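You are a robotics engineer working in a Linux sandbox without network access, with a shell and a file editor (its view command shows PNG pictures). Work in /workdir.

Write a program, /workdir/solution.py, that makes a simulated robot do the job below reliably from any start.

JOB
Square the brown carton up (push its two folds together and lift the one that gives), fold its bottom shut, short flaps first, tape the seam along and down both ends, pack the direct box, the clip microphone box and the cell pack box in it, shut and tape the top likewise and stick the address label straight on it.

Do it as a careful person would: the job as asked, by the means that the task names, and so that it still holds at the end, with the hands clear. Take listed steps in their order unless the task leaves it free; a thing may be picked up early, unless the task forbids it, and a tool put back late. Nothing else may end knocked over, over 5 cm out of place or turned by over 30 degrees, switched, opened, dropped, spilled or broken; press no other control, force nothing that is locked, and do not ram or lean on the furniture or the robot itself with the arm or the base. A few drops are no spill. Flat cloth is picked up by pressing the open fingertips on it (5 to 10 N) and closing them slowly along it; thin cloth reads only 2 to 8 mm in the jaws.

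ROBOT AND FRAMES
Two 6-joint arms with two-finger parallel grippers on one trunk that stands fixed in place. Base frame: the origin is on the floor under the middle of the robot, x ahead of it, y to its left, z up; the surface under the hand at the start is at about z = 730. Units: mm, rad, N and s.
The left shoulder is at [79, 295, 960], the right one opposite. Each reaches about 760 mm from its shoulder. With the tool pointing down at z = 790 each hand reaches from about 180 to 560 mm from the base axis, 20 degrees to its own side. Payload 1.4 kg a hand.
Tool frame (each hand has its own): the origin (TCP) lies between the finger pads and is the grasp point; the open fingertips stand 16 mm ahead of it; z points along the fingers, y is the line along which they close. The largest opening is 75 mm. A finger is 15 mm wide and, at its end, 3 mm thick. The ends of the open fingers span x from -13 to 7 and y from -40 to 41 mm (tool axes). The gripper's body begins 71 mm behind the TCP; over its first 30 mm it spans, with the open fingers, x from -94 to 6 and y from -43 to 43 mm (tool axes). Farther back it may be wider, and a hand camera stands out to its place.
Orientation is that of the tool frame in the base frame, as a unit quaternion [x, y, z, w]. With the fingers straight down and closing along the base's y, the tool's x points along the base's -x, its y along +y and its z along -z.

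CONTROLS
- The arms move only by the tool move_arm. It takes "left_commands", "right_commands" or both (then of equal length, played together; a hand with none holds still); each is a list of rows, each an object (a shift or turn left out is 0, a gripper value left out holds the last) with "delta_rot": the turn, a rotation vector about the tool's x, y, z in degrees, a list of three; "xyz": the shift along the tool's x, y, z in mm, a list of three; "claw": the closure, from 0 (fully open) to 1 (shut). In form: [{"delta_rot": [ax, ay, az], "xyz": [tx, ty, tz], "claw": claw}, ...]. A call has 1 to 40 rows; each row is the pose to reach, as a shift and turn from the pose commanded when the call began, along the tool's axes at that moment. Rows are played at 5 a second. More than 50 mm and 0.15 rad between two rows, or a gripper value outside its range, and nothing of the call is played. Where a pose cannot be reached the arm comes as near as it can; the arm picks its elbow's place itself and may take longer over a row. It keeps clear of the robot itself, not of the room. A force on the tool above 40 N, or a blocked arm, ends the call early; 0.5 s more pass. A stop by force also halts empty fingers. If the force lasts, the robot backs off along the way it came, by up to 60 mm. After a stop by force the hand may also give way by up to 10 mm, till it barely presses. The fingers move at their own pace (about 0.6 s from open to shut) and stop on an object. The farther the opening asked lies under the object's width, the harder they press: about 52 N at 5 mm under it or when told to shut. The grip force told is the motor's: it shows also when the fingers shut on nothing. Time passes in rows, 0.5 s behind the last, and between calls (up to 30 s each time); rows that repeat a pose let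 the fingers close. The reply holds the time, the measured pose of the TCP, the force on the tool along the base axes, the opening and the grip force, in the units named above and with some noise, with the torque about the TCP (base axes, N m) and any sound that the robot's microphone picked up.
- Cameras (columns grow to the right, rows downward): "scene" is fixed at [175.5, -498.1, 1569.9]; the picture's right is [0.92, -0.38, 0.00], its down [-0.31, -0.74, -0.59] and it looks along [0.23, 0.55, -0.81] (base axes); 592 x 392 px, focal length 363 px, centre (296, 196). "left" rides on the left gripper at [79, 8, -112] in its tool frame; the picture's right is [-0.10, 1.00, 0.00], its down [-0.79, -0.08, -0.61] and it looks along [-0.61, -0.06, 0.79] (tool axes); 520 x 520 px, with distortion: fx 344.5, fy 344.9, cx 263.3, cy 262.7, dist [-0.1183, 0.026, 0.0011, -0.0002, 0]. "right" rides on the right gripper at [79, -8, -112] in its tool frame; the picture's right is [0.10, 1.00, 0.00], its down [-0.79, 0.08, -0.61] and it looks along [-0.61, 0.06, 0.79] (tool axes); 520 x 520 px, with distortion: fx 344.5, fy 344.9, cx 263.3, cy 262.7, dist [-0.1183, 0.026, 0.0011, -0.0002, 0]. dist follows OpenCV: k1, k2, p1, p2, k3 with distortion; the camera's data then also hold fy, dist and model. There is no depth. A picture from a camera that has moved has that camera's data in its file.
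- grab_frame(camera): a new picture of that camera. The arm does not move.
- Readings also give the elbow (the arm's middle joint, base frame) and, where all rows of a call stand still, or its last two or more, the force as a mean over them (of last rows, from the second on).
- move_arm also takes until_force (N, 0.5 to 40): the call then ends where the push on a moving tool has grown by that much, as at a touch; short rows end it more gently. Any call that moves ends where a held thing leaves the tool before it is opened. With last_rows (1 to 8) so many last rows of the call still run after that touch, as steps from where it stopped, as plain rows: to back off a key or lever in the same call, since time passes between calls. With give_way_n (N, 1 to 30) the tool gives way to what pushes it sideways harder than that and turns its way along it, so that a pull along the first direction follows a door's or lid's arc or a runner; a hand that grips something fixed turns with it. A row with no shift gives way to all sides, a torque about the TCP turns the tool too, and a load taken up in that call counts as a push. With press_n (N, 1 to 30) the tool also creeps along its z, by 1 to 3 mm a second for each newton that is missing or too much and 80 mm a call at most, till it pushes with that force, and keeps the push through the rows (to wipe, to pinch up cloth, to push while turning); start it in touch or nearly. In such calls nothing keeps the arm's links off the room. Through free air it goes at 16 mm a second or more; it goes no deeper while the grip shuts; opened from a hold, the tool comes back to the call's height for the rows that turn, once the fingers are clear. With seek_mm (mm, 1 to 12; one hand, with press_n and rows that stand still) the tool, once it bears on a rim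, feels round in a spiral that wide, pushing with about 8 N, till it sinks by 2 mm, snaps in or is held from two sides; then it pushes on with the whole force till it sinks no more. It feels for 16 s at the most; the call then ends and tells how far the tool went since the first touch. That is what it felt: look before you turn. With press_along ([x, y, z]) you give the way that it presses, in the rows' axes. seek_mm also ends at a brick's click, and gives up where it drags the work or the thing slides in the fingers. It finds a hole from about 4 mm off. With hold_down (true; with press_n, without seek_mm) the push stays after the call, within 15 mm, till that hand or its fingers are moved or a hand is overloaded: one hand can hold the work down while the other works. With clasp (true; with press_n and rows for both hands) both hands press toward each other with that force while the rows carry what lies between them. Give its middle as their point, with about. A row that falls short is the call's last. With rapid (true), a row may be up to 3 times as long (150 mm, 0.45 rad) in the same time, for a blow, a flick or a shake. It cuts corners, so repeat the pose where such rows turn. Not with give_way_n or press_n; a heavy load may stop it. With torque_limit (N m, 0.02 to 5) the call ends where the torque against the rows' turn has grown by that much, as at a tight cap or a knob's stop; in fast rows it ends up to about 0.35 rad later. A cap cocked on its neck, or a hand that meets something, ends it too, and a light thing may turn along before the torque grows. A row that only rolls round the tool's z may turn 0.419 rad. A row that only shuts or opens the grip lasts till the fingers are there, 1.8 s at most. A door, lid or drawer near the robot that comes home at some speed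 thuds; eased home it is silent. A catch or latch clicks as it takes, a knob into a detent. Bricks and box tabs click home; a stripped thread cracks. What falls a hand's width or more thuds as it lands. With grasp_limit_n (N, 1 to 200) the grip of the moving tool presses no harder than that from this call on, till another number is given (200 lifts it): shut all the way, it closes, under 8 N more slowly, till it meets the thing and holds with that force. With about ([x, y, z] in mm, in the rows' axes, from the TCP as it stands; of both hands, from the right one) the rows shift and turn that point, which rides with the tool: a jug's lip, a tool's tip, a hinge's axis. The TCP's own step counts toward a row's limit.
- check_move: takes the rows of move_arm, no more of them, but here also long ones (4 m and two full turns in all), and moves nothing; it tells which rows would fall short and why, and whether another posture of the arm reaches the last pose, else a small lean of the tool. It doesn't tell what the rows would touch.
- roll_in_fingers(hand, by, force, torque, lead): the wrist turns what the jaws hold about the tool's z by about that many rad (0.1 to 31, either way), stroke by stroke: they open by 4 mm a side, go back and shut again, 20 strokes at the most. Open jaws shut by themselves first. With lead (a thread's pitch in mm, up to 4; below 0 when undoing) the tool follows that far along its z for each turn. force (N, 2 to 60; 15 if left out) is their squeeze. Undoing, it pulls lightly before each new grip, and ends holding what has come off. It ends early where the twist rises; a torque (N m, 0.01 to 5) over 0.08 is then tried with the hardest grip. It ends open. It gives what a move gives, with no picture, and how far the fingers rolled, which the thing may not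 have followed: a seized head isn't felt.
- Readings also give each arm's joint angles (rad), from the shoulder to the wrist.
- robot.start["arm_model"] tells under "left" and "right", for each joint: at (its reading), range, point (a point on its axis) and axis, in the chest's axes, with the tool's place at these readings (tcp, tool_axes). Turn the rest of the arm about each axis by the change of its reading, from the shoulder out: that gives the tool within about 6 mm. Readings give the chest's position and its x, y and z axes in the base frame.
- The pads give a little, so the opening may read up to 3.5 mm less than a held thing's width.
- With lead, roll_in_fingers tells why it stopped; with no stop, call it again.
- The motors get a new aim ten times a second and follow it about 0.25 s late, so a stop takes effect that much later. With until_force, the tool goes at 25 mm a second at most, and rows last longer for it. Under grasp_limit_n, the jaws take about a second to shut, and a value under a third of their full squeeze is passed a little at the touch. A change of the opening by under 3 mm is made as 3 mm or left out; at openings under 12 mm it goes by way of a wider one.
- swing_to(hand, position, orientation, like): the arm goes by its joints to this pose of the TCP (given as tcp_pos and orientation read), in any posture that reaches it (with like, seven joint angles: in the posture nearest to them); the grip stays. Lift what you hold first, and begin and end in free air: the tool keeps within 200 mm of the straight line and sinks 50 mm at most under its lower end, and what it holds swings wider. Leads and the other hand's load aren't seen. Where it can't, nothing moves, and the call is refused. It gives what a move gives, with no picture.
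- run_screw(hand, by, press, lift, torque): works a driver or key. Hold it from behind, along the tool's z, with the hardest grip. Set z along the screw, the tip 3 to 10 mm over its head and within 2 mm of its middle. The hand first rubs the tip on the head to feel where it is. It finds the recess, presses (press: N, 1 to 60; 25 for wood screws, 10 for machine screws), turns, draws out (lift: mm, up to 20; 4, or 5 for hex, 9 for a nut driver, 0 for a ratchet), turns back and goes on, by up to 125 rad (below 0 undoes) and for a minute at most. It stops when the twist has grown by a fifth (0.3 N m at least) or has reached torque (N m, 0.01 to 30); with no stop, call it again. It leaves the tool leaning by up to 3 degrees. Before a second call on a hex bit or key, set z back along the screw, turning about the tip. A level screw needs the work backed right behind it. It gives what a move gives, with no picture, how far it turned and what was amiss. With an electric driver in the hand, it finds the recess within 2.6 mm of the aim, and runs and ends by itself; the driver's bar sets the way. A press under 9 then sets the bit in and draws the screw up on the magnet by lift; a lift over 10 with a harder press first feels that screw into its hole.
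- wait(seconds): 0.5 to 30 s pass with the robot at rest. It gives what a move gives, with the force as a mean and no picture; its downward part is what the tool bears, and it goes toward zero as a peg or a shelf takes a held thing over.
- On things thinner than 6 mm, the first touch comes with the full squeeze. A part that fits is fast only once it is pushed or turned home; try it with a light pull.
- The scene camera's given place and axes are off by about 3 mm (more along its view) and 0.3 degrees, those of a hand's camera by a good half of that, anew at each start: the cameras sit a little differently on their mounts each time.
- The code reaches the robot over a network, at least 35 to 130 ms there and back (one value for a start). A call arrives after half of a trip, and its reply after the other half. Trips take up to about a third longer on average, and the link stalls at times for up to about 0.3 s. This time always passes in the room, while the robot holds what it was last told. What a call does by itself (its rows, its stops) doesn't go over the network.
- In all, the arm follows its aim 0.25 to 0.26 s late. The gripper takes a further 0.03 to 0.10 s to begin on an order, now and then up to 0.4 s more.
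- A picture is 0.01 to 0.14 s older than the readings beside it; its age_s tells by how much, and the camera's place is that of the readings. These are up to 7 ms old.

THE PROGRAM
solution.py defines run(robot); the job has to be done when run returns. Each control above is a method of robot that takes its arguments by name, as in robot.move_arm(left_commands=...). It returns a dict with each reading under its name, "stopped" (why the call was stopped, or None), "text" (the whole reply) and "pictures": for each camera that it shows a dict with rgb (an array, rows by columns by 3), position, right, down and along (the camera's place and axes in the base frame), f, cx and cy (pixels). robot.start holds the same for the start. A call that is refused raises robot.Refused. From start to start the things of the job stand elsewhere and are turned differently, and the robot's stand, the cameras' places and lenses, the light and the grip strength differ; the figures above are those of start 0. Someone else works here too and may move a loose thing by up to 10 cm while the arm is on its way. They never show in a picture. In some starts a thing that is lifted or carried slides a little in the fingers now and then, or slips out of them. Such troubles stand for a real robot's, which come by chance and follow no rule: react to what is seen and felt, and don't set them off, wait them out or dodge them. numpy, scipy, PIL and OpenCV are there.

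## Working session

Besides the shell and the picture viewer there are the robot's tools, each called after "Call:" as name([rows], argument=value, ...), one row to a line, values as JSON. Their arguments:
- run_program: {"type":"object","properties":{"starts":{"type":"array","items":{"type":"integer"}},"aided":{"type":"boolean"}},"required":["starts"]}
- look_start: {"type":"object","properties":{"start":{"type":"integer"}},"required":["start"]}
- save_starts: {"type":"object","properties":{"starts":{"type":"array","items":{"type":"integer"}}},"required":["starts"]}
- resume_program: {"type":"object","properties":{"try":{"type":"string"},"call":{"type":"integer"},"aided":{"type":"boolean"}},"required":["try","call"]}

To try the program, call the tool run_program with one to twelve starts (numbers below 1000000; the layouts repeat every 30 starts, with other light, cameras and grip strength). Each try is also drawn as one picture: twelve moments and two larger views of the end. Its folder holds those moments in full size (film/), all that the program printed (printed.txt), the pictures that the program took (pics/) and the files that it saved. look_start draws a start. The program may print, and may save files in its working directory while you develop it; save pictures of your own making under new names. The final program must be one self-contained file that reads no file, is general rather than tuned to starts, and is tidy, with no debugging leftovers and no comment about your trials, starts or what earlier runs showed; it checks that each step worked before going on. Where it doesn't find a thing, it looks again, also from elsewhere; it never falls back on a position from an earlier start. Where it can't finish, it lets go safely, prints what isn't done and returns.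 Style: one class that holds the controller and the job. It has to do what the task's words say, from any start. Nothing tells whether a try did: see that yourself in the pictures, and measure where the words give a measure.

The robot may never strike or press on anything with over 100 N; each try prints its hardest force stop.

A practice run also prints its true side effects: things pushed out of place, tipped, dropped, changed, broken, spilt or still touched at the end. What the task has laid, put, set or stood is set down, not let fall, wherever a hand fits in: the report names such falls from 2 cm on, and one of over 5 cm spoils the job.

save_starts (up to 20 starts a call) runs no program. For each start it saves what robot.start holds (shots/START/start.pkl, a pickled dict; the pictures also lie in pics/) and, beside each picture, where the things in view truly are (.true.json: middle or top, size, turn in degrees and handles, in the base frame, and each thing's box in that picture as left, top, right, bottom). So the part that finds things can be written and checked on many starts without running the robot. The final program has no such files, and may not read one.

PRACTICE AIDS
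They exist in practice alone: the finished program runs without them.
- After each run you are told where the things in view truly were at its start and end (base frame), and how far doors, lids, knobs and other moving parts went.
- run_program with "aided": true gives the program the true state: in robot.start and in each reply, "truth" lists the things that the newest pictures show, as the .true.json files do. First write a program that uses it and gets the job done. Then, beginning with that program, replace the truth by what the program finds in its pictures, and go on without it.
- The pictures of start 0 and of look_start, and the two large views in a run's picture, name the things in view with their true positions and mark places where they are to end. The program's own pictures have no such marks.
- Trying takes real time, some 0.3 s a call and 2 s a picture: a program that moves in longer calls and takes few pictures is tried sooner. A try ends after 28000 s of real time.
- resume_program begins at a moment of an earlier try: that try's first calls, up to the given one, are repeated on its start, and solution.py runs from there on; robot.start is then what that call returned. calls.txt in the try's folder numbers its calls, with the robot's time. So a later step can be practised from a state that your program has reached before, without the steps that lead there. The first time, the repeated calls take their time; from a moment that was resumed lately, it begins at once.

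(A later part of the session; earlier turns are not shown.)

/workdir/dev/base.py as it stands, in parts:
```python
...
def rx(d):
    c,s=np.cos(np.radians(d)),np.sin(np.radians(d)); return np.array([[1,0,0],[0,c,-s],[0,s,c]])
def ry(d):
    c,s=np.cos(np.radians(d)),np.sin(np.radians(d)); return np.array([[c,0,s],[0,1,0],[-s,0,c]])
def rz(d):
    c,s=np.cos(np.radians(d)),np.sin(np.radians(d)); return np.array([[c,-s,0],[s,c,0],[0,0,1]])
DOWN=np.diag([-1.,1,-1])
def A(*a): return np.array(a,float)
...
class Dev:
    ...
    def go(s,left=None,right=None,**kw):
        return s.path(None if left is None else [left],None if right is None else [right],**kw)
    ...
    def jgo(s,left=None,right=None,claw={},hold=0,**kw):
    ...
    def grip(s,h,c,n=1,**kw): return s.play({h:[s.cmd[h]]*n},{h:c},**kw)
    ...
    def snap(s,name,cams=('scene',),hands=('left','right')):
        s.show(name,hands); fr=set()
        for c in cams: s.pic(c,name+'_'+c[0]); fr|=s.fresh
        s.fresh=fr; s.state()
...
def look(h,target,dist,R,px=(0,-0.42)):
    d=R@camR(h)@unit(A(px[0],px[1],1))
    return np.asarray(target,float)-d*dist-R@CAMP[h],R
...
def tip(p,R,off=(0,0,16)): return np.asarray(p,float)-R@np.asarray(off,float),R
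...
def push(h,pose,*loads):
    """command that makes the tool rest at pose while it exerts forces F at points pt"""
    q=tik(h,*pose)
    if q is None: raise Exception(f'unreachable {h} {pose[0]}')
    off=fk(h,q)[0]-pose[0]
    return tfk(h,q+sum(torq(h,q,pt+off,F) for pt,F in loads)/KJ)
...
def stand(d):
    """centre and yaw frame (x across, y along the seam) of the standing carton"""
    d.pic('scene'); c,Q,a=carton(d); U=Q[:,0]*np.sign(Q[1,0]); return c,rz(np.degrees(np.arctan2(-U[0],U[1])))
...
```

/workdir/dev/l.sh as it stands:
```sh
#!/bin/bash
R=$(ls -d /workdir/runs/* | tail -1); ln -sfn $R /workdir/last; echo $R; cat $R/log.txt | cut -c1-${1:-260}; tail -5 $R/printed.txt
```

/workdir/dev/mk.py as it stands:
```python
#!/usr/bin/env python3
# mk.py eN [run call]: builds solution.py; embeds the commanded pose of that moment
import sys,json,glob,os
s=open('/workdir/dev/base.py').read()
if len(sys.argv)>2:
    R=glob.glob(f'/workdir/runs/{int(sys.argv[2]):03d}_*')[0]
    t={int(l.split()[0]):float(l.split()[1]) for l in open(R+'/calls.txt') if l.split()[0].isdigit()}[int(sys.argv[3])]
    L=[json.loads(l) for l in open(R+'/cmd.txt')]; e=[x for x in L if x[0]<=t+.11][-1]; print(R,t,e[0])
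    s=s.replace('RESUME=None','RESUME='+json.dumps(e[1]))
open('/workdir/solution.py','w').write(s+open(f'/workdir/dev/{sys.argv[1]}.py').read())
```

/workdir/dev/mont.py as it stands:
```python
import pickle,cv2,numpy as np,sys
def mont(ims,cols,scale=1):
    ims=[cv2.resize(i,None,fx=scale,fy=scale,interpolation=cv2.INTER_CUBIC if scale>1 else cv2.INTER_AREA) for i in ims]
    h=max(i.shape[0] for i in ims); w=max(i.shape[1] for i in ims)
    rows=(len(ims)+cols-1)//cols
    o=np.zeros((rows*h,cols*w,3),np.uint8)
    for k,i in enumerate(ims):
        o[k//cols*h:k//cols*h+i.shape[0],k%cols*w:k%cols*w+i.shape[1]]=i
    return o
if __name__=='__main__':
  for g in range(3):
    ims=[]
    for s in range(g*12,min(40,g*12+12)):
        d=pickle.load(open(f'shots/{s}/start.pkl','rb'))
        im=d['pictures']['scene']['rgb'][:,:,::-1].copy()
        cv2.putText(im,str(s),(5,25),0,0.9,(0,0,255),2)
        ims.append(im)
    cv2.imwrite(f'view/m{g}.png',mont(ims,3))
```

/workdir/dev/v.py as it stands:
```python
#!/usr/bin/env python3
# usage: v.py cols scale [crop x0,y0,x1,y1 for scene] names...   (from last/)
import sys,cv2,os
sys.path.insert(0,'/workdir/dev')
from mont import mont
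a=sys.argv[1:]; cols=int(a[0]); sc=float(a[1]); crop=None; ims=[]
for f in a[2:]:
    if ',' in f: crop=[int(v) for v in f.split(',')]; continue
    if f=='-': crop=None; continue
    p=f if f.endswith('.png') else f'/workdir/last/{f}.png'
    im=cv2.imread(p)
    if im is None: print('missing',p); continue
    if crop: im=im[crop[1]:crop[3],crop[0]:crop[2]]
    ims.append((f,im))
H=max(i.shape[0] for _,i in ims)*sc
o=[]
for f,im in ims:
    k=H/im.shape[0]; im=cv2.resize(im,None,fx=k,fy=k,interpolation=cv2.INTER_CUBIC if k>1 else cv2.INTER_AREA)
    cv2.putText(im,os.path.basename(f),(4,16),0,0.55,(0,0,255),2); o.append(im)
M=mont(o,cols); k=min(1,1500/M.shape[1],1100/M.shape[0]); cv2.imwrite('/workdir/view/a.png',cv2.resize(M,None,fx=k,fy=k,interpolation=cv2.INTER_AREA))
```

```bash
cd /workdir && dev/l.sh 150 | sed -E 's/ [BFlr]bf=90//g' | tr -s ' '; python3 dev/v.py 3 1.0 200,110,420,300 e_s g_s i_s l170_s n_s - n_l
```

```text
/workdir/runs/064_start16
a n=6 t=749.7 | l p=[466 -90 845] e=[ 15 -11 19] er=5.5 F=[0 3 9] w=0.0 | r p=[ 426 -120 846] e=[ 6 9 12] er=4.0 F=[-1 -2 9] w=0.0
 Btf=90 Bw=91 Ftf=90 ltf=90 lw=89 rtf=90 rw=89 C[ 448 -106 782.] U[-0.08 1 0 ] H[0 0 1.]
b n=10 t=768.8
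 Btf=53 Bw=91 Ftf=53 ltf=88 lw=89 rtf=89 rw=89 C[ 448 -106 782.] U[-0.08 1 0 ] H[0 0 1.]
c n=21 t=786.1 | l p=[435 -14 846] e=[ 9 -13 15] er=5.2 F=[-0 1 13] w=40.6 | r p=[ 422 -456 877] e=[-4 -4 -3] er=2.4 F=[-0 -0 -5] w=21.8
 Btf=90 Bw=91 Ftf=90 ltf=90 lw=89 rtf=90 rw=89 C[ 448 -106 782.] U[-0.08 1 0 ] H[0 0 1.]
d n=25 t=793.0 | l p=[434 -14 846] e=[ 9 -13 15] er=5.4 F=[-0 1 12] w=40.6 | r p=[ 460 -243 972] e=[ -4 2 -19] er=4.4 F=[ 1 1 -4] w=21.8
 Btf=90 Bw=91 Ftf=90 ltf=90 lw=89 rtf=90 rw=89 C[ 448 -106 782.] U[-0.08 1 0 ] H[0 0 1.]
 roller [ 457. -243. 786.] true~ [ 453. -242. 787.] al 79.7
 -122 -50 -> [ 1 -119 -50] al80 corr[ 1 -2 0] F[-0 -1 -4] C[ 448 -106 782] H[0 0] 90 90
 heard rip 795.9
 -116 -50 -> [ 2 -112 -51] al80 corr[ 2 -2 1] F[-2 -5 -5] rip C[ 448 -106 782] H[0 0] 90 90
 heard rip 797.5
 -116 -25 -> [ 2 -112 -26] al81 corr[ 2 -2 1] F[ 1 -4 -6] rip C[ 448 -106 782] H[0 0] 90 90
 heard rip 798.9
e -116 -2 -> [ 8 -106 4] al82 corr[-1 -2 -2] F[ 0 -3 -3] rip C[ 448 -106 782] H[0 0] 90 90
 -116 -2 -> [ 4 -112 0] al81 corr[-1 -2 -3] F[ 1 -0 -3] C[ 448 -106 782] H[0 0] 90 90
 -116 8 -> [ -1 -117 3] al80 corr[ 1 -1 -0] F[-0 0 -5] C[ 448 -106 782] H[0 0] 90 90
 -106 20 -> [ 2 -105 18] al80 corr[ 1 -2 1] F[ 0 -2 -5] C[ 448 -106 782] H[0 0] 90 90
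 -86 18 -> [ 3 -85 18] al76 corr[ 2 -3 2] F[-1 -1 -4] C[ 448 -106 782] H[0 0] 90 90
 -86 12 -> [ 1 -81 9] al76 corr[ 3 -3 2] F[-2 -0 -5] C[ 448 -106 782] H[0 0] 90 90
 heard rip 807.9
 -84 12 -> [ 0 -80 8] al76 corr[ 5 -3 2] F[-1 -2 0] rip C[ 448 -106 782] H[0 0] 90 90
 -80 12 -> [ 1 -79 7] al74 corr[ 6 -3 2] F[-2 -1 3] C[ 448 -106 782] H[0 0] 90 90
 heard rip 810.7
 -60 12 -> [ 3 -62 7] al70 corr[ 6 -3 2] F[-1 -2 1] rip C[ 448 -106 782] H[0 0] 90 90
 heard rip 812.1
 -40 12 -> [ 3 -43 7] al70 corr[ 6 -3 2] F[ 0 -2 2] rip C[ 448 -106 782] H[0 0] 90 90
 heard rip, rip 821.5
f -10 12 -> [ 5 -9 6] al53 corr[ 5 -3 2] F[-0 -2 1] rip, rip C[ 448 -106 782] H[-0 -0] 90 90
 heard rip 824.5
f 20 12 -> [ 7 24 6] al37 corr[ 2 -3 2] F[ 0 -2 2] rip C[ 448 -106 782] H[-0 -0] 90 90
 heard rip, rip 827.4
f 50 12 -> [ 5 52 6] al20 corr[ 1 -3 2] F[-1 -4 3] rip, rip C[ 448 -106 782] H[0 0] 90 90
 heard rip 829.8
f 75 12 -> [ 5 74 6] al5 corr[-0 -3 2] F[-2 -4 3] rip C[ 448 -106 782] H[-0 -0] 90 90
 heard rip 831.0
f 88 12 -> [ 4 87 6] al5 corr[-1 -3 2] F[-2 -4 3] rip C[ 448 -106 782] H[-0 -0] 90 90
g n=71 t=840.4 | l p=[ 449 -134 842] e=[ 18 -24 31] er=8.8 F=[-3 6 15] w=0.0
 Btf=90 Bw=91 Ftf=90 ltf=90 lw=89 rtf=90 rw=89 C[ 448 -106 782.] U[-0.08 1 0 ] H[0 0 1.]
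 94 13 -> [ 6 95 13] al3 corr[-3 -3 1] F[ 0 -1 -5] C[ 447 -106 782] H[ 0 -0] 90 90
 108 14 -> [ 5 110 15] al4 corr[-4 -3 1] F[-1 -3 -3] C[ 447 -106 782] H[ 0 -0] 90 90
 119 6 -> [ 1 118 7] al3 corr[-3 -2 1] F[ 0 -2 -3] C[ 447 -106 782] H[ 0 -0] 90 90
 120 -12 -> [ 1 120 -11] al3 corr[-2 -2 0] F[-1 -3 -3] C[ 447 -106 782] H[ 0 -0] 90 90
 116 -12 -> [ -1 112 -12] al2 corr[ 1 -2 -0] F[ 1 5 -6] C[ 447 -106 782] H[ 0 -0] 90 90
 heard rip 847.9
h 116 -14 -> [ -1 110 -11] al2 corr[ 3 -2 -2] F[-1 5 -4] rip C[ 447 -106 782] H[ 0 -0] 90 90
i 116 -25 -> [ 4 110 -23] al2 corr[ 2 -2 -3] F[-2 1 -3] C[ 447 -106 782] H[ 0 -0] 90 90
 heard rip 850.6
i 116 -40 -> [ 4 110 -40] al2 corr[ 2 -2 -3] F[-2 -0 -2] rip C[ 447 -106 782] H[ 0 -0] 90 90
 heard rip 851.8
i 116 -55 -> [ 3 110 -54] al2 corr[ 2 -2 -4] F[-1 0 -2] rip C[ 447 -106 782] H[ 0 -0] 90 90
j 119 -55 -> [ 6 118 -58] al3 corr[ 0 -1 -2] F[-0 -2 -3] C[ 447 -106 782] H[ 0 -0] 90 90
l126 126 -55 -> [ 4 124 -58] al14 corr[ 0 -0 -0] F[-2 -4 -4] C[ 447 -106 782] H[ 0 -0] 90 90
l145 145 -55 -> [ 3 145 -56] al27 corr[ 0 -0 0] F[ 0 2 -5] C[ 447 -106 782] H[ 0 -0] 90 90
l170 170 -55 -> [ 3 172 -56] al45 corr[ 0 -1 1] F[ 2 1 -5] C[ 447 -106 782] H[ 0 -0] 90 90
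l195 195 -55 -> [ 5 198 -55] al46 corr[-1 -3 1] F[-1 -3 -2] C[ 447 -106 782] H[ 0 -0] 90 90
 heard snap 868.8
l220 220 -55 -> [ 4 220 -55] al45 corr[-1 -3 0] F[-1 -6 -3] snap C[ 447 -105 782] H[ 0 -0] 90 90
m n=109 t=874.8
 Btf=90 Bw=91 Ftf=90 ltf=90 lw=89 rtf=90 rw=89 C[ 447 -106 782.] U[-0.08 1 0 ] H[ 0 -0 1.]
n n=117 t=895.0
 Btf=90 Bw=91 Ftf=90 ltf=90 lw=89 rtf=90 C[ 447 -105 782.] U[-0.08 1 0 ] H[-0 -0 1.]
```

View /workdir/view/a.png

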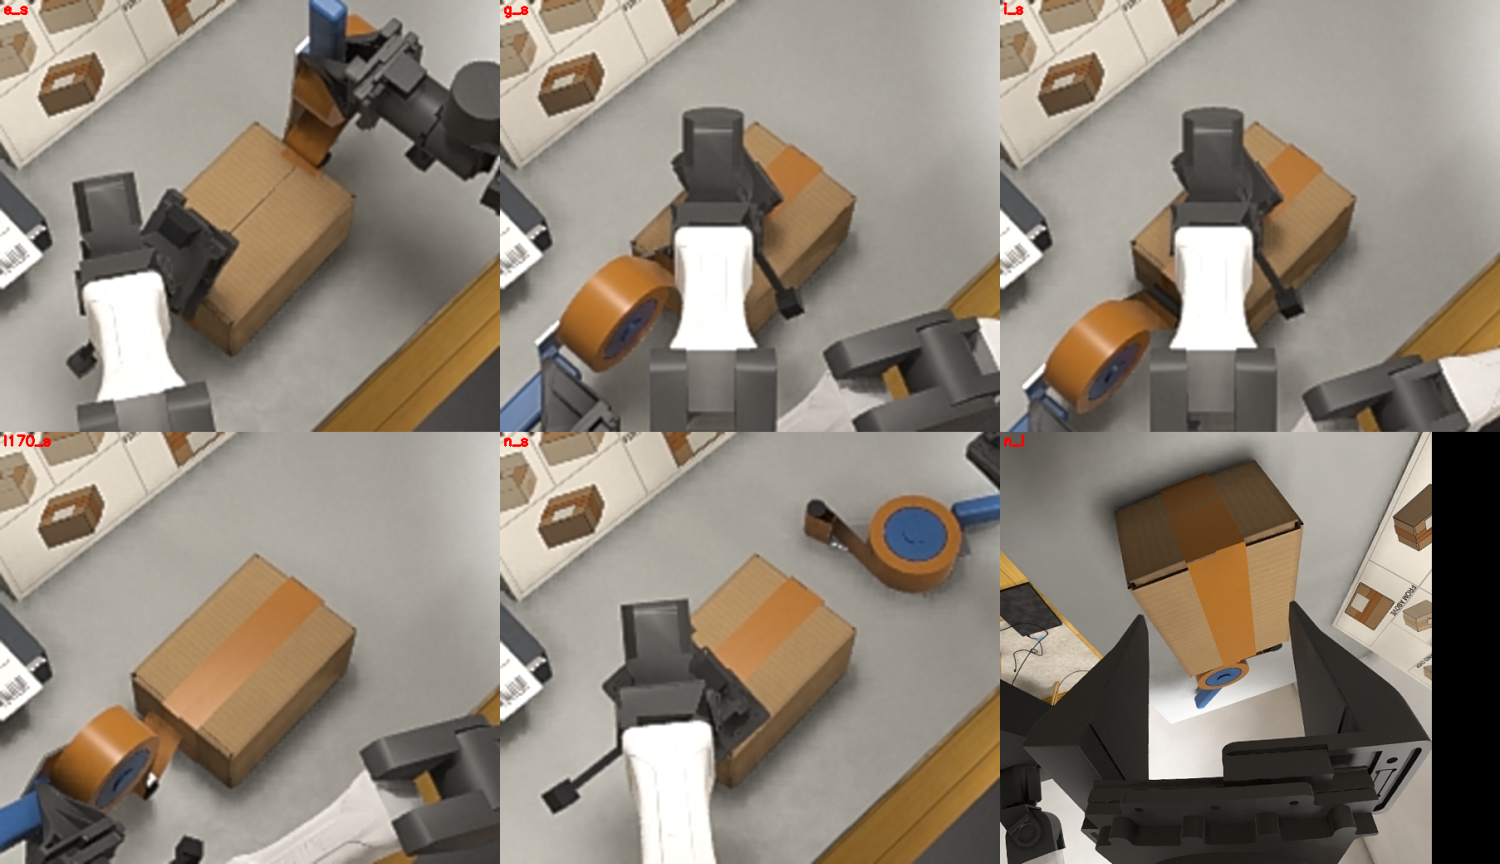

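```bash
cd /workdir; cat > dev/e36.py <<'E'
def run(robot):
    d=Dev(robot); d.jgo(left=(A(400,200,950),ry(-30)@DOWN))
    d.jgo(left=look('left',A(600,104,805),170,ry(-55)@DOWN),right=look('right',A(760,-230,800),330,ry(-85)@DOWN)); d.snap('a',('left','right'))
    d.jgo(left=look('left',A(600,104,805),170,rz(-50)@ry(-65)@DOWN)); d.snap('b',('left',))
    print(d.truth['address label'])
E
python3 dev/mk.py e36 64 592; python3 dev/dry.py runs/064_start16/n_s.pkl | tail -2
```

```text
/workdir/runs/064_start16 895.1 895.0
[(291, "d.jgo(left=look('left',A(600,104,805),170,ry(-55)@DOWN),right=look('right',A(760,-230,800),330,ry(-85)@DOWN));"), (111, "if tmargin(h,*t)<0: raise Exception(f'unreachable {h} {t[0]} {tik(h,*t)}')")]
DRY FAIL Exception('unreachable right [ 553.54 -230.51  811.89] [ 0.21  0.86  2.41 -1.7   1.77  0.03]')
```

```bash
cd /workdir && sed -i "s/A(760,-230,800),330,ry(-85)@DOWN/A(760,-170,840),330,ry(-80)@DOWN/" dev/e36.py; python3 dev/mk.py e36 64 592; python3 dev/dry.py runs/064_start16/n_s.pkl | tail -2
```

```text
/workdir/runs/064_start16 895.1 895.0
dry ok
```

Call:
resume_program(try="064_start16", call=592, aided=true)

```text
start 16: the program ran to its end; ended at 904 s after 6 calls; force stops 0; side effects: post right is still touched; picture: runs/065_start16/film.png
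truly, at the start (base frame, mm): brown carton middle [438.0, -86.0, 732.0], turned -90.0 degrees; direct box middle [439.0, 210.0, 748.0], turned 133.0 degrees; brown carton inside top [393.0, -86.0, 803.0], turned -90.0 degrees; clip microphone box middle [405.0, 83.0, 746.0], turned -1.0 degrees; cell pack box middle [526.0, 56.0, 745.0], turned -176.0 degrees; address label middle [621.0, 104.0, 805.0], turned -90.0 degrees; brown carton front bottom flap middle [352.0, -86.0, 732.0], turned to 0.0 degrees (shut 90.0, open 0.0); brown carton left bottom flap middle [356.0, -56.0, 738.0], turned to 0.0 degrees (shut 90.0, open 0.0); brown carton back bottom flap middle [352.0, -226.0, 741.0], turned to 0.0 degrees (shut 90.0, open 0.0); brown carton left wall middle [438.0, -56.0, 738.0], turned to 2.0 degrees (shut 90.0, open 0.0); brown carton back wall middle [438.0, -226.0, 741.0], turned to 178.0 degrees (shut 90.0, open 0.0); brown carton left top flap middle [520.0, -56.0, 738.0], turned to 0.0 degrees (shut 90.0, open 0.0); brown carton front top flap middle [524.0, -86.0, 732.0], turned to 0.0 degrees (shut 90.0, open 0.0); brown carton back top flap middle [524.0, -226.0, 741.0], turned to 0.0 degrees (shut 90.0, open 0.0); blue tape gun middle [462.0, -472.0, 759.0], turned 10.0 degrees; label feeder middle [659.0, 104.0, 767.0], turned -90.0 degrees
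truly, at the end (base frame, mm): brown carton middle [521.0, -62.0, 782.0], turned -88.0 degrees; address label middle [621.0, 104.0, 805.0], turned -90.0 degrees; brown carton right top flap middle [451.0, -132.0, 829.0], turned to 90.2 degrees (shut 90.0, open 0.0); label feeder middle [659.0, 104.0, 767.0], turned -90.0 degrees; brown carton right wall middle [453.0, -168.0, 782.0], turned to 88.8 degrees (shut 90.0, open 0.0); brown carton front top flap middle [485.0, -63.0, 833.0], turned to 90.3 degrees (shut 90.0, open 0.0); brown carton left wall middle [445.0, 35.0, 782.0], turned to 88.8 degrees (shut 90.0, open 0.0); brown carton back top flap middle [413.0, -69.0, 833.0], turned to 90.1 degrees (shut 90.0, open 0.0); brown carton left top flap middle [447.0, 0.0, 829.0], turned to 90.0 degrees (shut 90.0, open 0.0); brown carton back wall middle [377.0, -71.0, 782.0], turned to 91.2 degrees (shut 90.0, open 0.0); carton leaflet middle [807.0, -196.0, 863.0], turned -90.0 degrees; blue tape gun middle [427.0, -412.0, 759.0], turned 60.0 degrees
truly, parts that move: brown carton front bottom flap turns from 90 (shut) to 0 (open) degrees: 0 at the start, 0 to 90 on the way, 90 at the end; brown carton left bottom flap turns from 90 (shut) to 0 (open) degrees: 0 at the start, 0 to 0 on the way, 0 at the end; brown carton back bottom flap turns from 90 (shut) to 0 (open) degrees: 0 at the start, 0 to 0 on the way, 0 at the end; brown carton left wall turns from 90 (shut) to 0 (open) degrees: 2 at the start, 2 to 88.8 on the way, 88.8 at the end; brown carton back wall turns from 90 (shut) to 0 (open) degrees: 178 at the start, 91.2 to 178 on the way, 91.2 at the end; brown carton left top flap turns from 90 (shut) to 0 (open) degrees: 0 at the start, 0 to 90.1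 on the way, 90 at the end; brown carton front top flap turns from 90 (shut) to 0 (open) degrees: 0 at the start, -0.8 to 90.4 on the way, 90.3 at the end; brown carton back top flap turns from 90 (shut) to 0 (open) degrees: 0 at the start, -1.1 to 90.3 on the way, 90.1 at the end
```

```bash
cd /workdir && dev/l.sh 250 | tail -4; python3 dev/v.py 2 2.0 60,0,460,260 a_l b_l a_r
```

```text
    Btf=90 Bw=91 Ftf=90 lw=89 rtf=90 rw=89 C[449 -67 782.] U[-0.04  1    0  ] H[-0 -0  1.]
b n=5 t=904.2 | l p=[576 128 858] e=[-0  2 -1] er=0.5 F=[ 1 -1 -0] w=74.8 | r p=[ 556 -173  870] e=[ 1 -3  0] er=1.7 F=[ 1 -1  1] w=67.3
    Btf=90 Bw=91 Ftf=90 ltf=90 lw=89 rtf=90 rw=89 C[449 -66 782.] U[-0.04  1    0  ] H[0 0 1.]
{'name': 'address label', 'centre': [621.0, 104.0, 805.0], 'size': [56.0, 90.0, 0.0], 'yaw': -90.0, 'tilt': 0, 'foot_top_z': [804.0, 806.0]}
```

View /workdir/view/a.png

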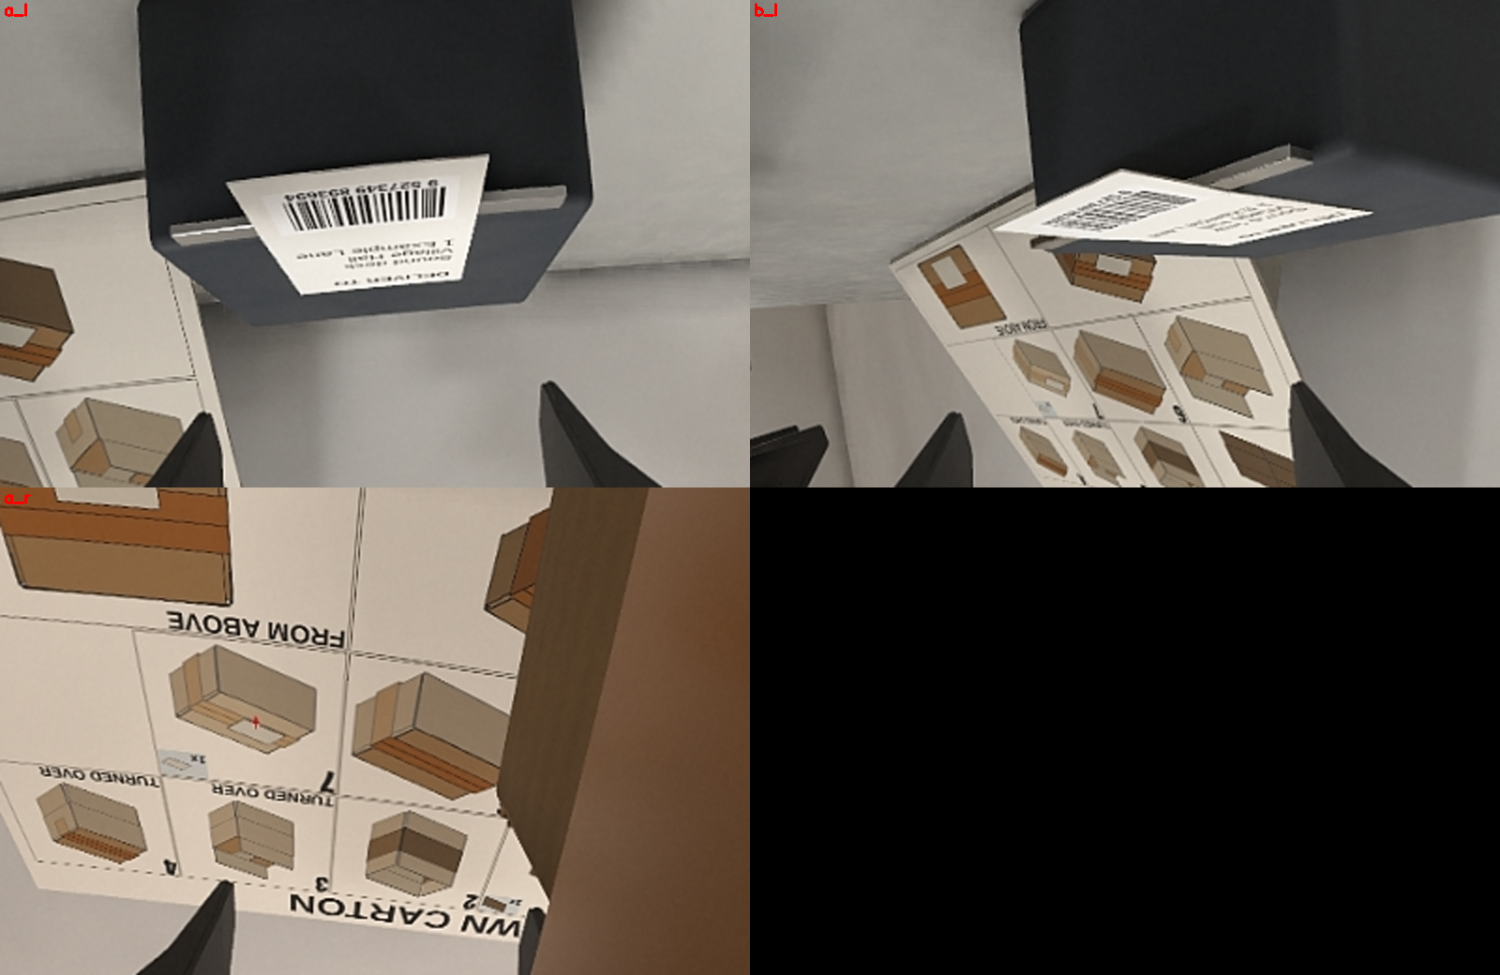

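```bash
cd /workdir && cat > dev/e37.py <<'E'
def run(robot):
    d=Dev(robot); d.jgo(left=(A(400,200,950),ry(-30)@DOWN)); c,Y=stand(d)
    R=rz(90)@rx(-72)@DOWN; e=A(576,104,805); P=lambda dep,up=0:tip(e+A(dep,0,up),R,(-1.5,0,16))
    L=lambda n:(d.snap(n,('left','scene'),['left']),print({k:d.truth['address label'].get(k) for k in('centre','size','yaw','tilt','foot_top_z')}))
    d.jgo(left=P(-30,90),claw={'left':.65}); d.go(left=P(-15),hold=2); L('a'); d.go(left=P(13),step=6,hold=2); d.grip('left',1,3,grasp_limit_n=200); L('b')
    d.go(left=P(13,15),step=5,hold=1); L('c'); d.go(left=P(10,45),step=5,hold=1); L('d'); d.go(left=P(-10,100),step=10,hold=1); L('e')
    top=c+A(0,0,53)+Y@A(-36,0,0); R2=Y@rx(-60)@DOWN
    Q=lambda y,z:tip(top+Y@A(0,y,z),R2,(-1.5,0,16))
    d.jgo(left=Q(30,100),hold=2); L('f')
    for z in(60,40,25,12): d.go(left=Q(31,z),step=5,hold=1); L(f'g{z}')
E
python3 dev/mk.py e37 64 592; python3 dev/dry.py runs/064_start16/n_s.pkl | tail -2
```

```text
/workdir/runs/064_start16 895.1 895.0
dry ok
```

Call:
resume_program(try="064_start16", call=592, aided=true)

```text
start 16: the program ran to its end; ended at 924 s after 34 calls; force stops 0; side effects: post label is still touched; picture: runs/066_start16/film.png
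truly, at the start (base frame, mm): brown carton middle [438.0, -86.0, 732.0], turned -90.0 degrees; direct box middle [439.0, 210.0, 748.0], turned 133.0 degrees; brown carton inside top [393.0, -86.0, 803.0], turned -90.0 degrees; clip microphone box middle [405.0, 83.0, 746.0], turned -1.0 degrees; cell pack box middle [526.0, 56.0, 745.0], turned -176.0 degrees; address label middle [621.0, 104.0, 805.0], turned -90.0 degrees; brown carton front bottom flap middle [352.0, -86.0, 732.0], turned to 0.0 degrees (shut 90.0, open 0.0); brown carton left bottom flap middle [356.0, -56.0, 738.0], turned to 0.0 degrees (shut 90.0, open 0.0); brown carton back bottom flap middle [352.0, -226.0, 741.0], turned to 0.0 degrees (shut 90.0, open 0.0); brown carton left wall middle [438.0, -56.0, 738.0], turned to 2.0 degrees (shut 90.0, open 0.0); brown carton back wall middle [438.0, -226.0, 741.0], turned to 178.0 degrees (shut 90.0, open 0.0); brown carton left top flap middle [520.0, -56.0, 738.0], turned to 0.0 degrees (shut 90.0, open 0.0); brown carton front top flap middle [524.0, -86.0, 732.0], turned to 0.0 degrees (shut 90.0, open 0.0); brown carton back top flap middle [524.0, -226.0, 741.0], turned to 0.0 degrees (shut 90.0, open 0.0); blue tape gun middle [462.0, -472.0, 759.0], turned 10.0 degrees; label feeder middle [659.0, 104.0, 767.0], turned -90.0 degrees
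truly, at the end (base frame, mm): direct box middle [399.0, -66.0, 755.0], turned 95.0 degrees; address label middle [411.0, -108.0, 845.0], turned -175.0 degrees; brown carton left top flap middle [443.0, -40.0, 829.0], turned to 90.0 degrees (shut 90.0, open 0.0); brown carton back top flap middle [412.0, -110.0, 833.0], turned to 90.1 degrees (shut 90.0, open 0.0); brown carton front top flap middle [483.0, -102.0, 833.0], turned to 90.3 degrees (shut 90.0, open 0.0); brown carton back wall middle [376.0, -113.0, 782.0], turned to 91.2 degrees (shut 90.0, open 0.0); brown carton left wall middle [439.0, -4.0, 782.0], turned to 88.8 degrees (shut 90.0, open 0.0); brown carton right top flap middle [452.0, -172.0, 829.0], turned to 90.2 degrees (shut 90.0, open 0.0); brown carton right wall middle [455.0, -207.0, 782.0], turned to 88.8 degrees (shut 90.0, open 0.0); blue tape gun middle [427.0, -412.0, 759.0], turned 60.0 degrees; label feeder middle [659.0, 104.0, 767.0], turned -90.0 degrees; carton leaflet middle [807.0, -196.0, 863.0], turned -90.0 degrees
truly, parts that move: brown carton front bottom flap turns from 90 (shut) to 0 (open) degrees: 0 at the start, 0 to 0 on the way, 0 at the end; brown carton left bottom flap turns from 90 (shut) to 0 (open) degrees: 0 at the start, 0 to 0 on the way, 0 at the end; brown carton back bottom flap turns from 90 (shut) to 0 (open) degrees: 0 at the start, 0 to 0 on the way, 0 at the end; brown carton left wall turns from 90 (shut) to 0 (open) degrees: 2 at the start, 2 to 88.8 on the way, 88.8 at the end; brown carton back wall turns from 90 (shut) to 0 (open) degrees: 178 at the start, 91.2 to 178 on the way, 91.2 at the end; brown carton left top flap turns from 90 (shut) to 0 (open) degrees: 0 at the start, 0 to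 90 on the way, 90 at the end; brown carton front top flap turns from 90 (shut) to 0 (open) degrees: 0 at the start, 0 to 90.4 on the way, 90.3 at the end; brown carton back top flap turns from 90 (shut) to 0 (open) degrees: 0 at the start, 0 to 90.1 on the way, 90.1 at the end
```

```bash
cd /workdir && dev/l.sh 250 | grep -v Btf; python3 dev/v.py 4 1.0 60,0,460,330 a_l b_l d_l e_l f_l g40_l g25_l g12_l
```

```text
/workdir/runs/066_start16
a n=4 t=903.7 | l p=[546 103 809] e=[ 0  1 -1] er=0.3 F=[-1 -0  1] w=25.8
{'centre': [621.0, 104.0, 805.0], 'size': [56.0, 90.0, 0.0], 'yaw': -90.0, 'tilt': 0, 'foot_top_z': [804.0, 806.0]}
b n=8 t=907.1 | l p=[575 104 811] e=[2 1 1] er=0.3 F=[-1  0  1] w=0.1
{'centre': [622.0, 104.0, 810.0], 'size': [56.0, 90.0, 0.0], 'yaw': -90.0, 'tilt': 0, 'foot_top_z': [805.0, 815.0]}
c n=11 t=908.6 | l p=[575 103 823] e=[ 1  1 -2] er=0.1 F=[ 1  0 -2] w=0.1
{'centre': [620.0, 104.0, 815.0], 'size': [56.0, 90.0, 0.0], 'yaw': -90.0, 'tilt': 13, 'foot_top_z': [805.0, 825.0]}
d n=14 t=910.9 | l p=[572 103 853] e=[ 1  1 -2] er=0.2 F=[ 1  0 -2] w=0.1
{'centre': [615.0, 105.0, 837.0], 'size': [56.0, 90.0, 0.0], 'yaw': -90.0, 'tilt': 26, 'foot_top_z': [819.0, 856.0]}
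e n=17 t=913.0 | l p=[551 104 908] e=[ 1  2 -2] er=0.3 F=[ 2 -1 -1] w=0.1
{'centre': [594.0, 107.0, 891.0], 'size': [56.0, 90.0, 0.0], 'yaw': -90.0, 'tilt': 26, 'foot_top_z': [873.0, 910.0]}
f n=20 t=916.7 | l p=[408 -65 941] e=[ 2  0 -2] er=0.2 F=[-2  1  0] w=0.1
{'centre': [411.0, -103.0, 914.0], 'size': [56.0, 90.0, 0.0], 'yaw': -175.0, 'tilt': 37, 'foot_top_z': [888.0, 941.0]}
g60 n=23 t=919.4 | l p=[407 -63 902] e=[ 0  1 -1] er=0.3 F=[-1  0  1] w=0.1
{'centre': [409.0, -102.0, 876.0], 'size': [56.0, 90.0, 0.0], 'yaw': -175.0, 'tilt': 38, 'foot_top_z': [849.0, 902.0]}
g40 n=26 t=921.1 | l p=[407 -63 884] e=[1 1 1] er=0.2 F=[-0  1  1] w=0.1
{'centre': [409.0, -103.0, 859.0], 'size': [56.0, 90.0, 0.0], 'yaw': -175.0, 'tilt': 34, 'foot_top_z': [835.0, 884.0]}
g25 n=29 t=922.6 | l p=[407 -63 867] e=[ 1  1 -1] er=0.3 F=[-2  1  0] w=0.1
{'centre': [410.0, -107.0, 851.0], 'size': [56.0, 90.0, 0.0], 'yaw': -175.0, 'tilt': 20, 'foot_top_z': [835.0, 867.0]}
g12 n=32 t=924.1 | l p=[407 -63 855] e=[ 1  1 -0] er=0.3 F=[0 1 1] w=0.1
{'centre': [411.0, -108.0, 845.0], 'size': [56.0, 90.0, 0.0], 'yaw': -175.0, 'tilt': 5, 'foot_top_z': [835.0, 854.0]}
```

View /workdir/view/a.png

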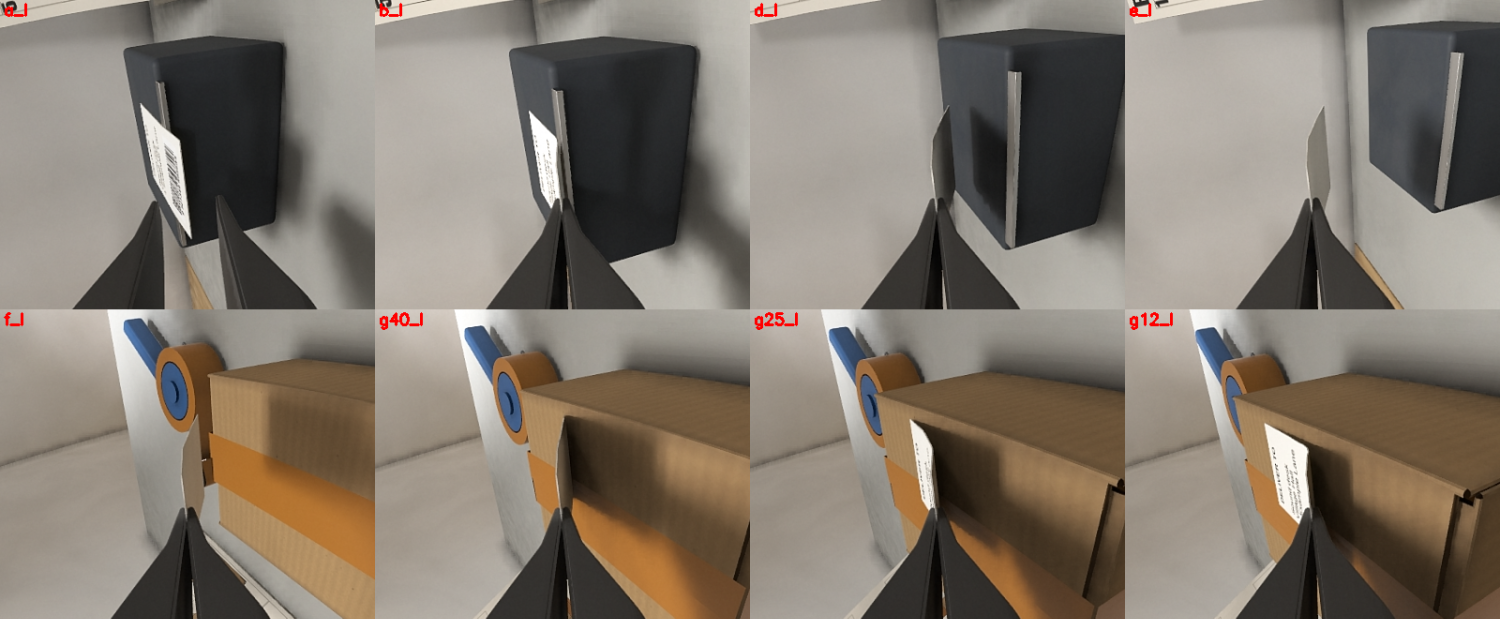

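```bash
cd /workdir; cat > dev/e38.py <<'E'
def run(robot):
    d=Dev(robot); c,Y=stand(d); top=c+A(0,0,53)+Y@A(-36,0,0); R2=Y@rx(-60)@DOWN
    L=lambda n:(d.snap(n,('left','scene'),['left','right']),print({k:d.truth['address label'].get(k) for k in('centre','size','yaw','tilt','foot_top_z')}))
    Q=lambda y,z:tip(top+Y@A(0,y,z),R2,(-1.5,0,16))
    def Pr(x,y,z,F=0): p=top+Y@A(x,y,z); return push('right',tip(p,Y@ry(-10)@rx(30)@DOWN,(-1.5,0,16)),(p,A(0,0,-F)))
    d.jgo(right=Pr(0,-60,90),claw={'right':1}); d.go(right=Pr(0,-25,12)); d.go(right=Pr(0,-25,0,5),step=4,hold=2); L('a')
    d.go(left=Q(31,14),claw={'left':.86},hold=3); L('b')
    d.go(left=Q(42,14),step=4,hold=1); L('c'); d.go(left=Q(70,20),step=6,hold=1); L('d'); d.go(left=Q(90,60),step=10,hold=1); L('e')
    d.go(right=Pr(0,-25,25),step=10); L('f')
    for y in(0,20,38):
        d.go(right=Pr(0,y,20)); d.go(right=Pr(0,y,0,5),step=5,hold=2); d.go(right=Pr(0,y,20),step=10); L(f'g{y}')
    d.go(right=Pr(0,-80,90)); d.jgo(left=look('left',top+A(0,20,0),150,Y@rx(-65)@DOWN),claw={'left':0}); L('h')
E
python3 dev/mk.py e38 66 626; python3 dev/dry.py runs/064_start16/n_s.pkl | tail -2
```

```text
/workdir/runs/066_start16 924.2 924.1
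dry ok
```

Call:
resume_program(try="066_start16", call=626, aided=true)

```text
start 16: the program ran to its end; ended at 953 s after 40 calls; force stops 0; side effects: post back top is still touched; post front top is still touched; picture: runs/067_start16/film.png
truly, at the start (base frame, mm): brown carton middle [438.0, -86.0, 732.0], turned -90.0 degrees; direct box middle [439.0, 210.0, 748.0], turned 133.0 degrees; brown carton inside top [393.0, -86.0, 803.0], turned -90.0 degrees; clip microphone box middle [405.0, 83.0, 746.0], turned -1.0 degrees; cell pack box middle [526.0, 56.0, 745.0], turned -176.0 degrees; address label middle [621.0, 104.0, 805.0], turned -90.0 degrees; brown carton front bottom flap middle [352.0, -86.0, 732.0], turned to 0.0 degrees (shut 90.0, open 0.0); brown carton left bottom flap middle [356.0, -56.0, 738.0], turned to 0.0 degrees (shut 90.0, open 0.0); brown carton back bottom flap middle [352.0, -226.0, 741.0], turned to 0.0 degrees (shut 90.0, open 0.0); brown carton left wall middle [438.0, -56.0, 738.0], turned to 2.0 degrees (shut 90.0, open 0.0); brown carton back wall middle [438.0, -226.0, 741.0], turned to 178.0 degrees (shut 90.0, open 0.0); brown carton left top flap middle [520.0, -56.0, 738.0], turned to 0.0 degrees (shut 90.0, open 0.0); brown carton front top flap middle [524.0, -86.0, 732.0], turned to 0.0 degrees (shut 90.0, open 0.0); brown carton back top flap middle [524.0, -226.0, 741.0], turned to 0.0 degrees (shut 90.0, open 0.0); blue tape gun middle [462.0, -472.0, 759.0], turned 10.0 degrees; label feeder middle [659.0, 104.0, 767.0], turned -90.0 degrees
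truly, at the end (base frame, mm): brown carton middle [525.0, -119.0, 782.0], turned -87.0 degrees; direct box middle [406.0, -84.0, 755.0], turned 93.0 degrees; address label middle [416.0, -124.0, 835.0], turned -176.0 degrees; brown carton left top flap middle [450.0, -58.0, 829.0], turned to 90.0 degrees (shut 90.0, open 0.0); brown carton back top flap middle [417.0, -128.0, 833.0], turned to 90.1 degrees (shut 90.0, open 0.0); brown carton front top flap middle [489.0, -121.0, 833.0], turned to 90.3 degrees (shut 90.0, open 0.0); brown carton left wall middle [447.0, -23.0, 782.0], turned to 88.8 degrees (shut 90.0, open 0.0); brown carton right top flap middle [457.0, -190.0, 829.0], turned to 90.0 degrees (shut 90.0, open 0.0); brown carton back wall middle [382.0, -130.0, 782.0], turned to 91.2 degrees (shut 90.0, open 0.0); brown carton right wall middle [459.0, -226.0, 782.0], turned to 88.8 degrees (shut 90.0, open 0.0); brown carton right bottom flap middle [457.0, -190.0, 735.0], turned to 89.7 degrees (shut 90.0, open 0.0); blue tape gun middle [427.0, -412.0, 759.0], turned 60.0 degrees; label feeder middle [659.0, 104.0, 767.0], turned -90.0 degrees; carton leaflet middle [807.0, -196.0, 863.0], turned -90.0 degrees
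truly, parts that move: brown carton front bottom flap turns from 90 (shut) to 0 (open) degrees: 0 at the start, 0 to 0 on the way, 0 at the end; brown carton left bottom flap turns from 90 (shut) to 0 (open) degrees: 0 at the start, 0 to 89.7 on the way, 89.7 at the end; brown carton back bottom flap turns from 90 (shut) to 0 (open) degrees: 0 at the start, 0 to 0 on the way, 0 at the end; brown carton left wall turns from 90 (shut) to 0 (open) degrees: 2 at the start, 2 to 88.8 on the way, 88.8 at the end; brown carton back wall turns from 90 (shut) to 0 (open) degrees: 178 at the start, 91.2 to 178 on the way, 91.2 at the end; brown carton left top flap turns from 90 (shut) to 0 (open) degrees: 0 at the start, 0 to 90 on the way, 90 at the end; brown carton front top flap turns from 90 (shut) to 0 (open) degrees: 0 at the start, 0 to 90.4 on the way, 90.3 at the end; brown carton back top flap turns from 90 (shut) to 0 (open) degrees: 0 at the start, 0 to 90.1 on the way, 90.1 at the end
```

```bash
cd /workdir && dev/l.sh 250 | grep -v Btf | sed "s/'size': .56.0, 90.0, 0.0.,//" | cut -c1-170; python3 dev/v.py 4 1.0 60,0,460,330 a_l b_l c_l d_l e_l g0_l g38_l h_l
```

```text
/workdir/runs/067_start16
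a n=4 t=929.3 | l p=[407 -63 854] e=[ 1  1 -1] er=0.3 F=[ 0 -0  0] w=0.1 | r p=[ 408 -144  848] e=[1 4 6] er=1.3 F=[-2 -1  9] w=0.0
{'centre': [411.0, -108.0, 845.0],  'yaw': -175.0, 'tilt': 8, 'foot_top_z': [835.0, 854.0]}
b n=7 t=930.8 | l p=[408 -64 856] e=[ 1  0 -1] er=0.4 F=[ 2 -2 -1] w=10.2 | r p=[ 408 -144  848] e=[1 4 6] er=1.3 F=[-1 -2  8] w=0.0
{'centre': [410.0, -107.0, 843.0],  'yaw': -175.0, 'tilt': 6, 'foot_top_z': [835.0, 852.0]}
c n=10 t=932.3 | l p=[406 -52 856] e=[ 0  1 -1] er=0.5 F=[ 3 -3 -2] w=10.2 | r p=[ 408 -144  848] e=[1 4 6] er=1.3 F=[-1 -2  9] w=0.0
{'centre': [410.0, -106.0, 840.0],  'yaw': -175.0, 'tilt': 6, 'foot_top_z': [835.0, 846.0]}
d n=13 t=934.2 | l p=[404 -24 861] e=[ 1  1 -2] er=0.4 F=[ 1 -1 -0] w=10.2 | r p=[ 408 -144  849] e=[1 4 6] er=1.3 F=[-1 -2  8] w=0.0
{'centre': [410.0, -106.0, 837.0],  'yaw': -175.0, 'tilt': 6, 'foot_top_z': [835.0, 840.0]}
e n=16 t=936.1 | l p=[402  -4 902] e=[ 1  1 -1] er=0.5 F=[ 1 -1 -0] w=10.2 | r p=[ 408 -144  849] e=[1 4 6] er=1.3 F=[-1 -2  9] w=0.0
{'centre': [410.0, -106.0, 837.0],  'yaw': -175.0, 'tilt': 6, 'foot_top_z': [835.0, 840.0]}
f n=19 t=937.6 | l p=[402  -4 902] e=[ 1  1 -1] er=0.5 F=[ 1 -1 -1] w=10.2 | r p=[ 411 -142  873] e=[ 1 -0  0] er=0.4 F=[ 0  0 -2] w=0.0
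{'centre': [410.0, -106.0, 835.0],  'yaw': -175.0, 'tilt': 0, 'foot_top_z': [835.0, 835.0]}
g0 n=24 t=941.8 | l p=[402  -4 902] e=[ 1  1 -1] er=0.5 F=[ 1 -0 -1] w=10.2 | r p=[ 408 -116  868] e=[-0  1 -1] er=0.6 F=[-0  1 -1] w=0.0
{'centre': [410.0, -106.0, 835.0],  'yaw': -175.0, 'tilt': 0, 'foot_top_z': [835.0, 835.0]}
g20 n=29 t=946.0 | l p=[402  -4 902] e=[ 1  1 -1] er=0.5 F=[ 1 -0 -1] w=10.2 | r p=[407 -97 867] e=[ 0  0 -1] er=0.5 F=[-0 -0 -1] w=0.0
{'centre': [410.0, -106.0, 835.0],  'yaw': -175.0, 'tilt': 0, 'foot_top_z': [835.0, 835.0]}
g38 n=34 t=950.2 | l p=[402  -4 902] e=[ 1  1 -1] er=0.5 F=[ 1  0 -1] w=10.2 | r p=[405 -79 869] e=[0 0 1] er=0.2 F=[ 0 -0 -1] w=0.0
{'centre': [410.0, -106.0, 835.0],  'yaw': -175.0, 'tilt': 0, 'foot_top_z': [835.0, 835.0]}
h n=38 t=953.1 | l p=[446 -59 872] e=[-3 -1 19] er=4.5 F=[-3  7 13] w=74.2 | r p=[ 414 -195  939] e=[-0  1  0] er=0.2 F=[-1  0  0] w=0.0
{'centre': [416.0, -124.0, 835.0],  'yaw': -176.0, 'tilt': 0, 'foot_top_z': [835.0, 835.0]}
```

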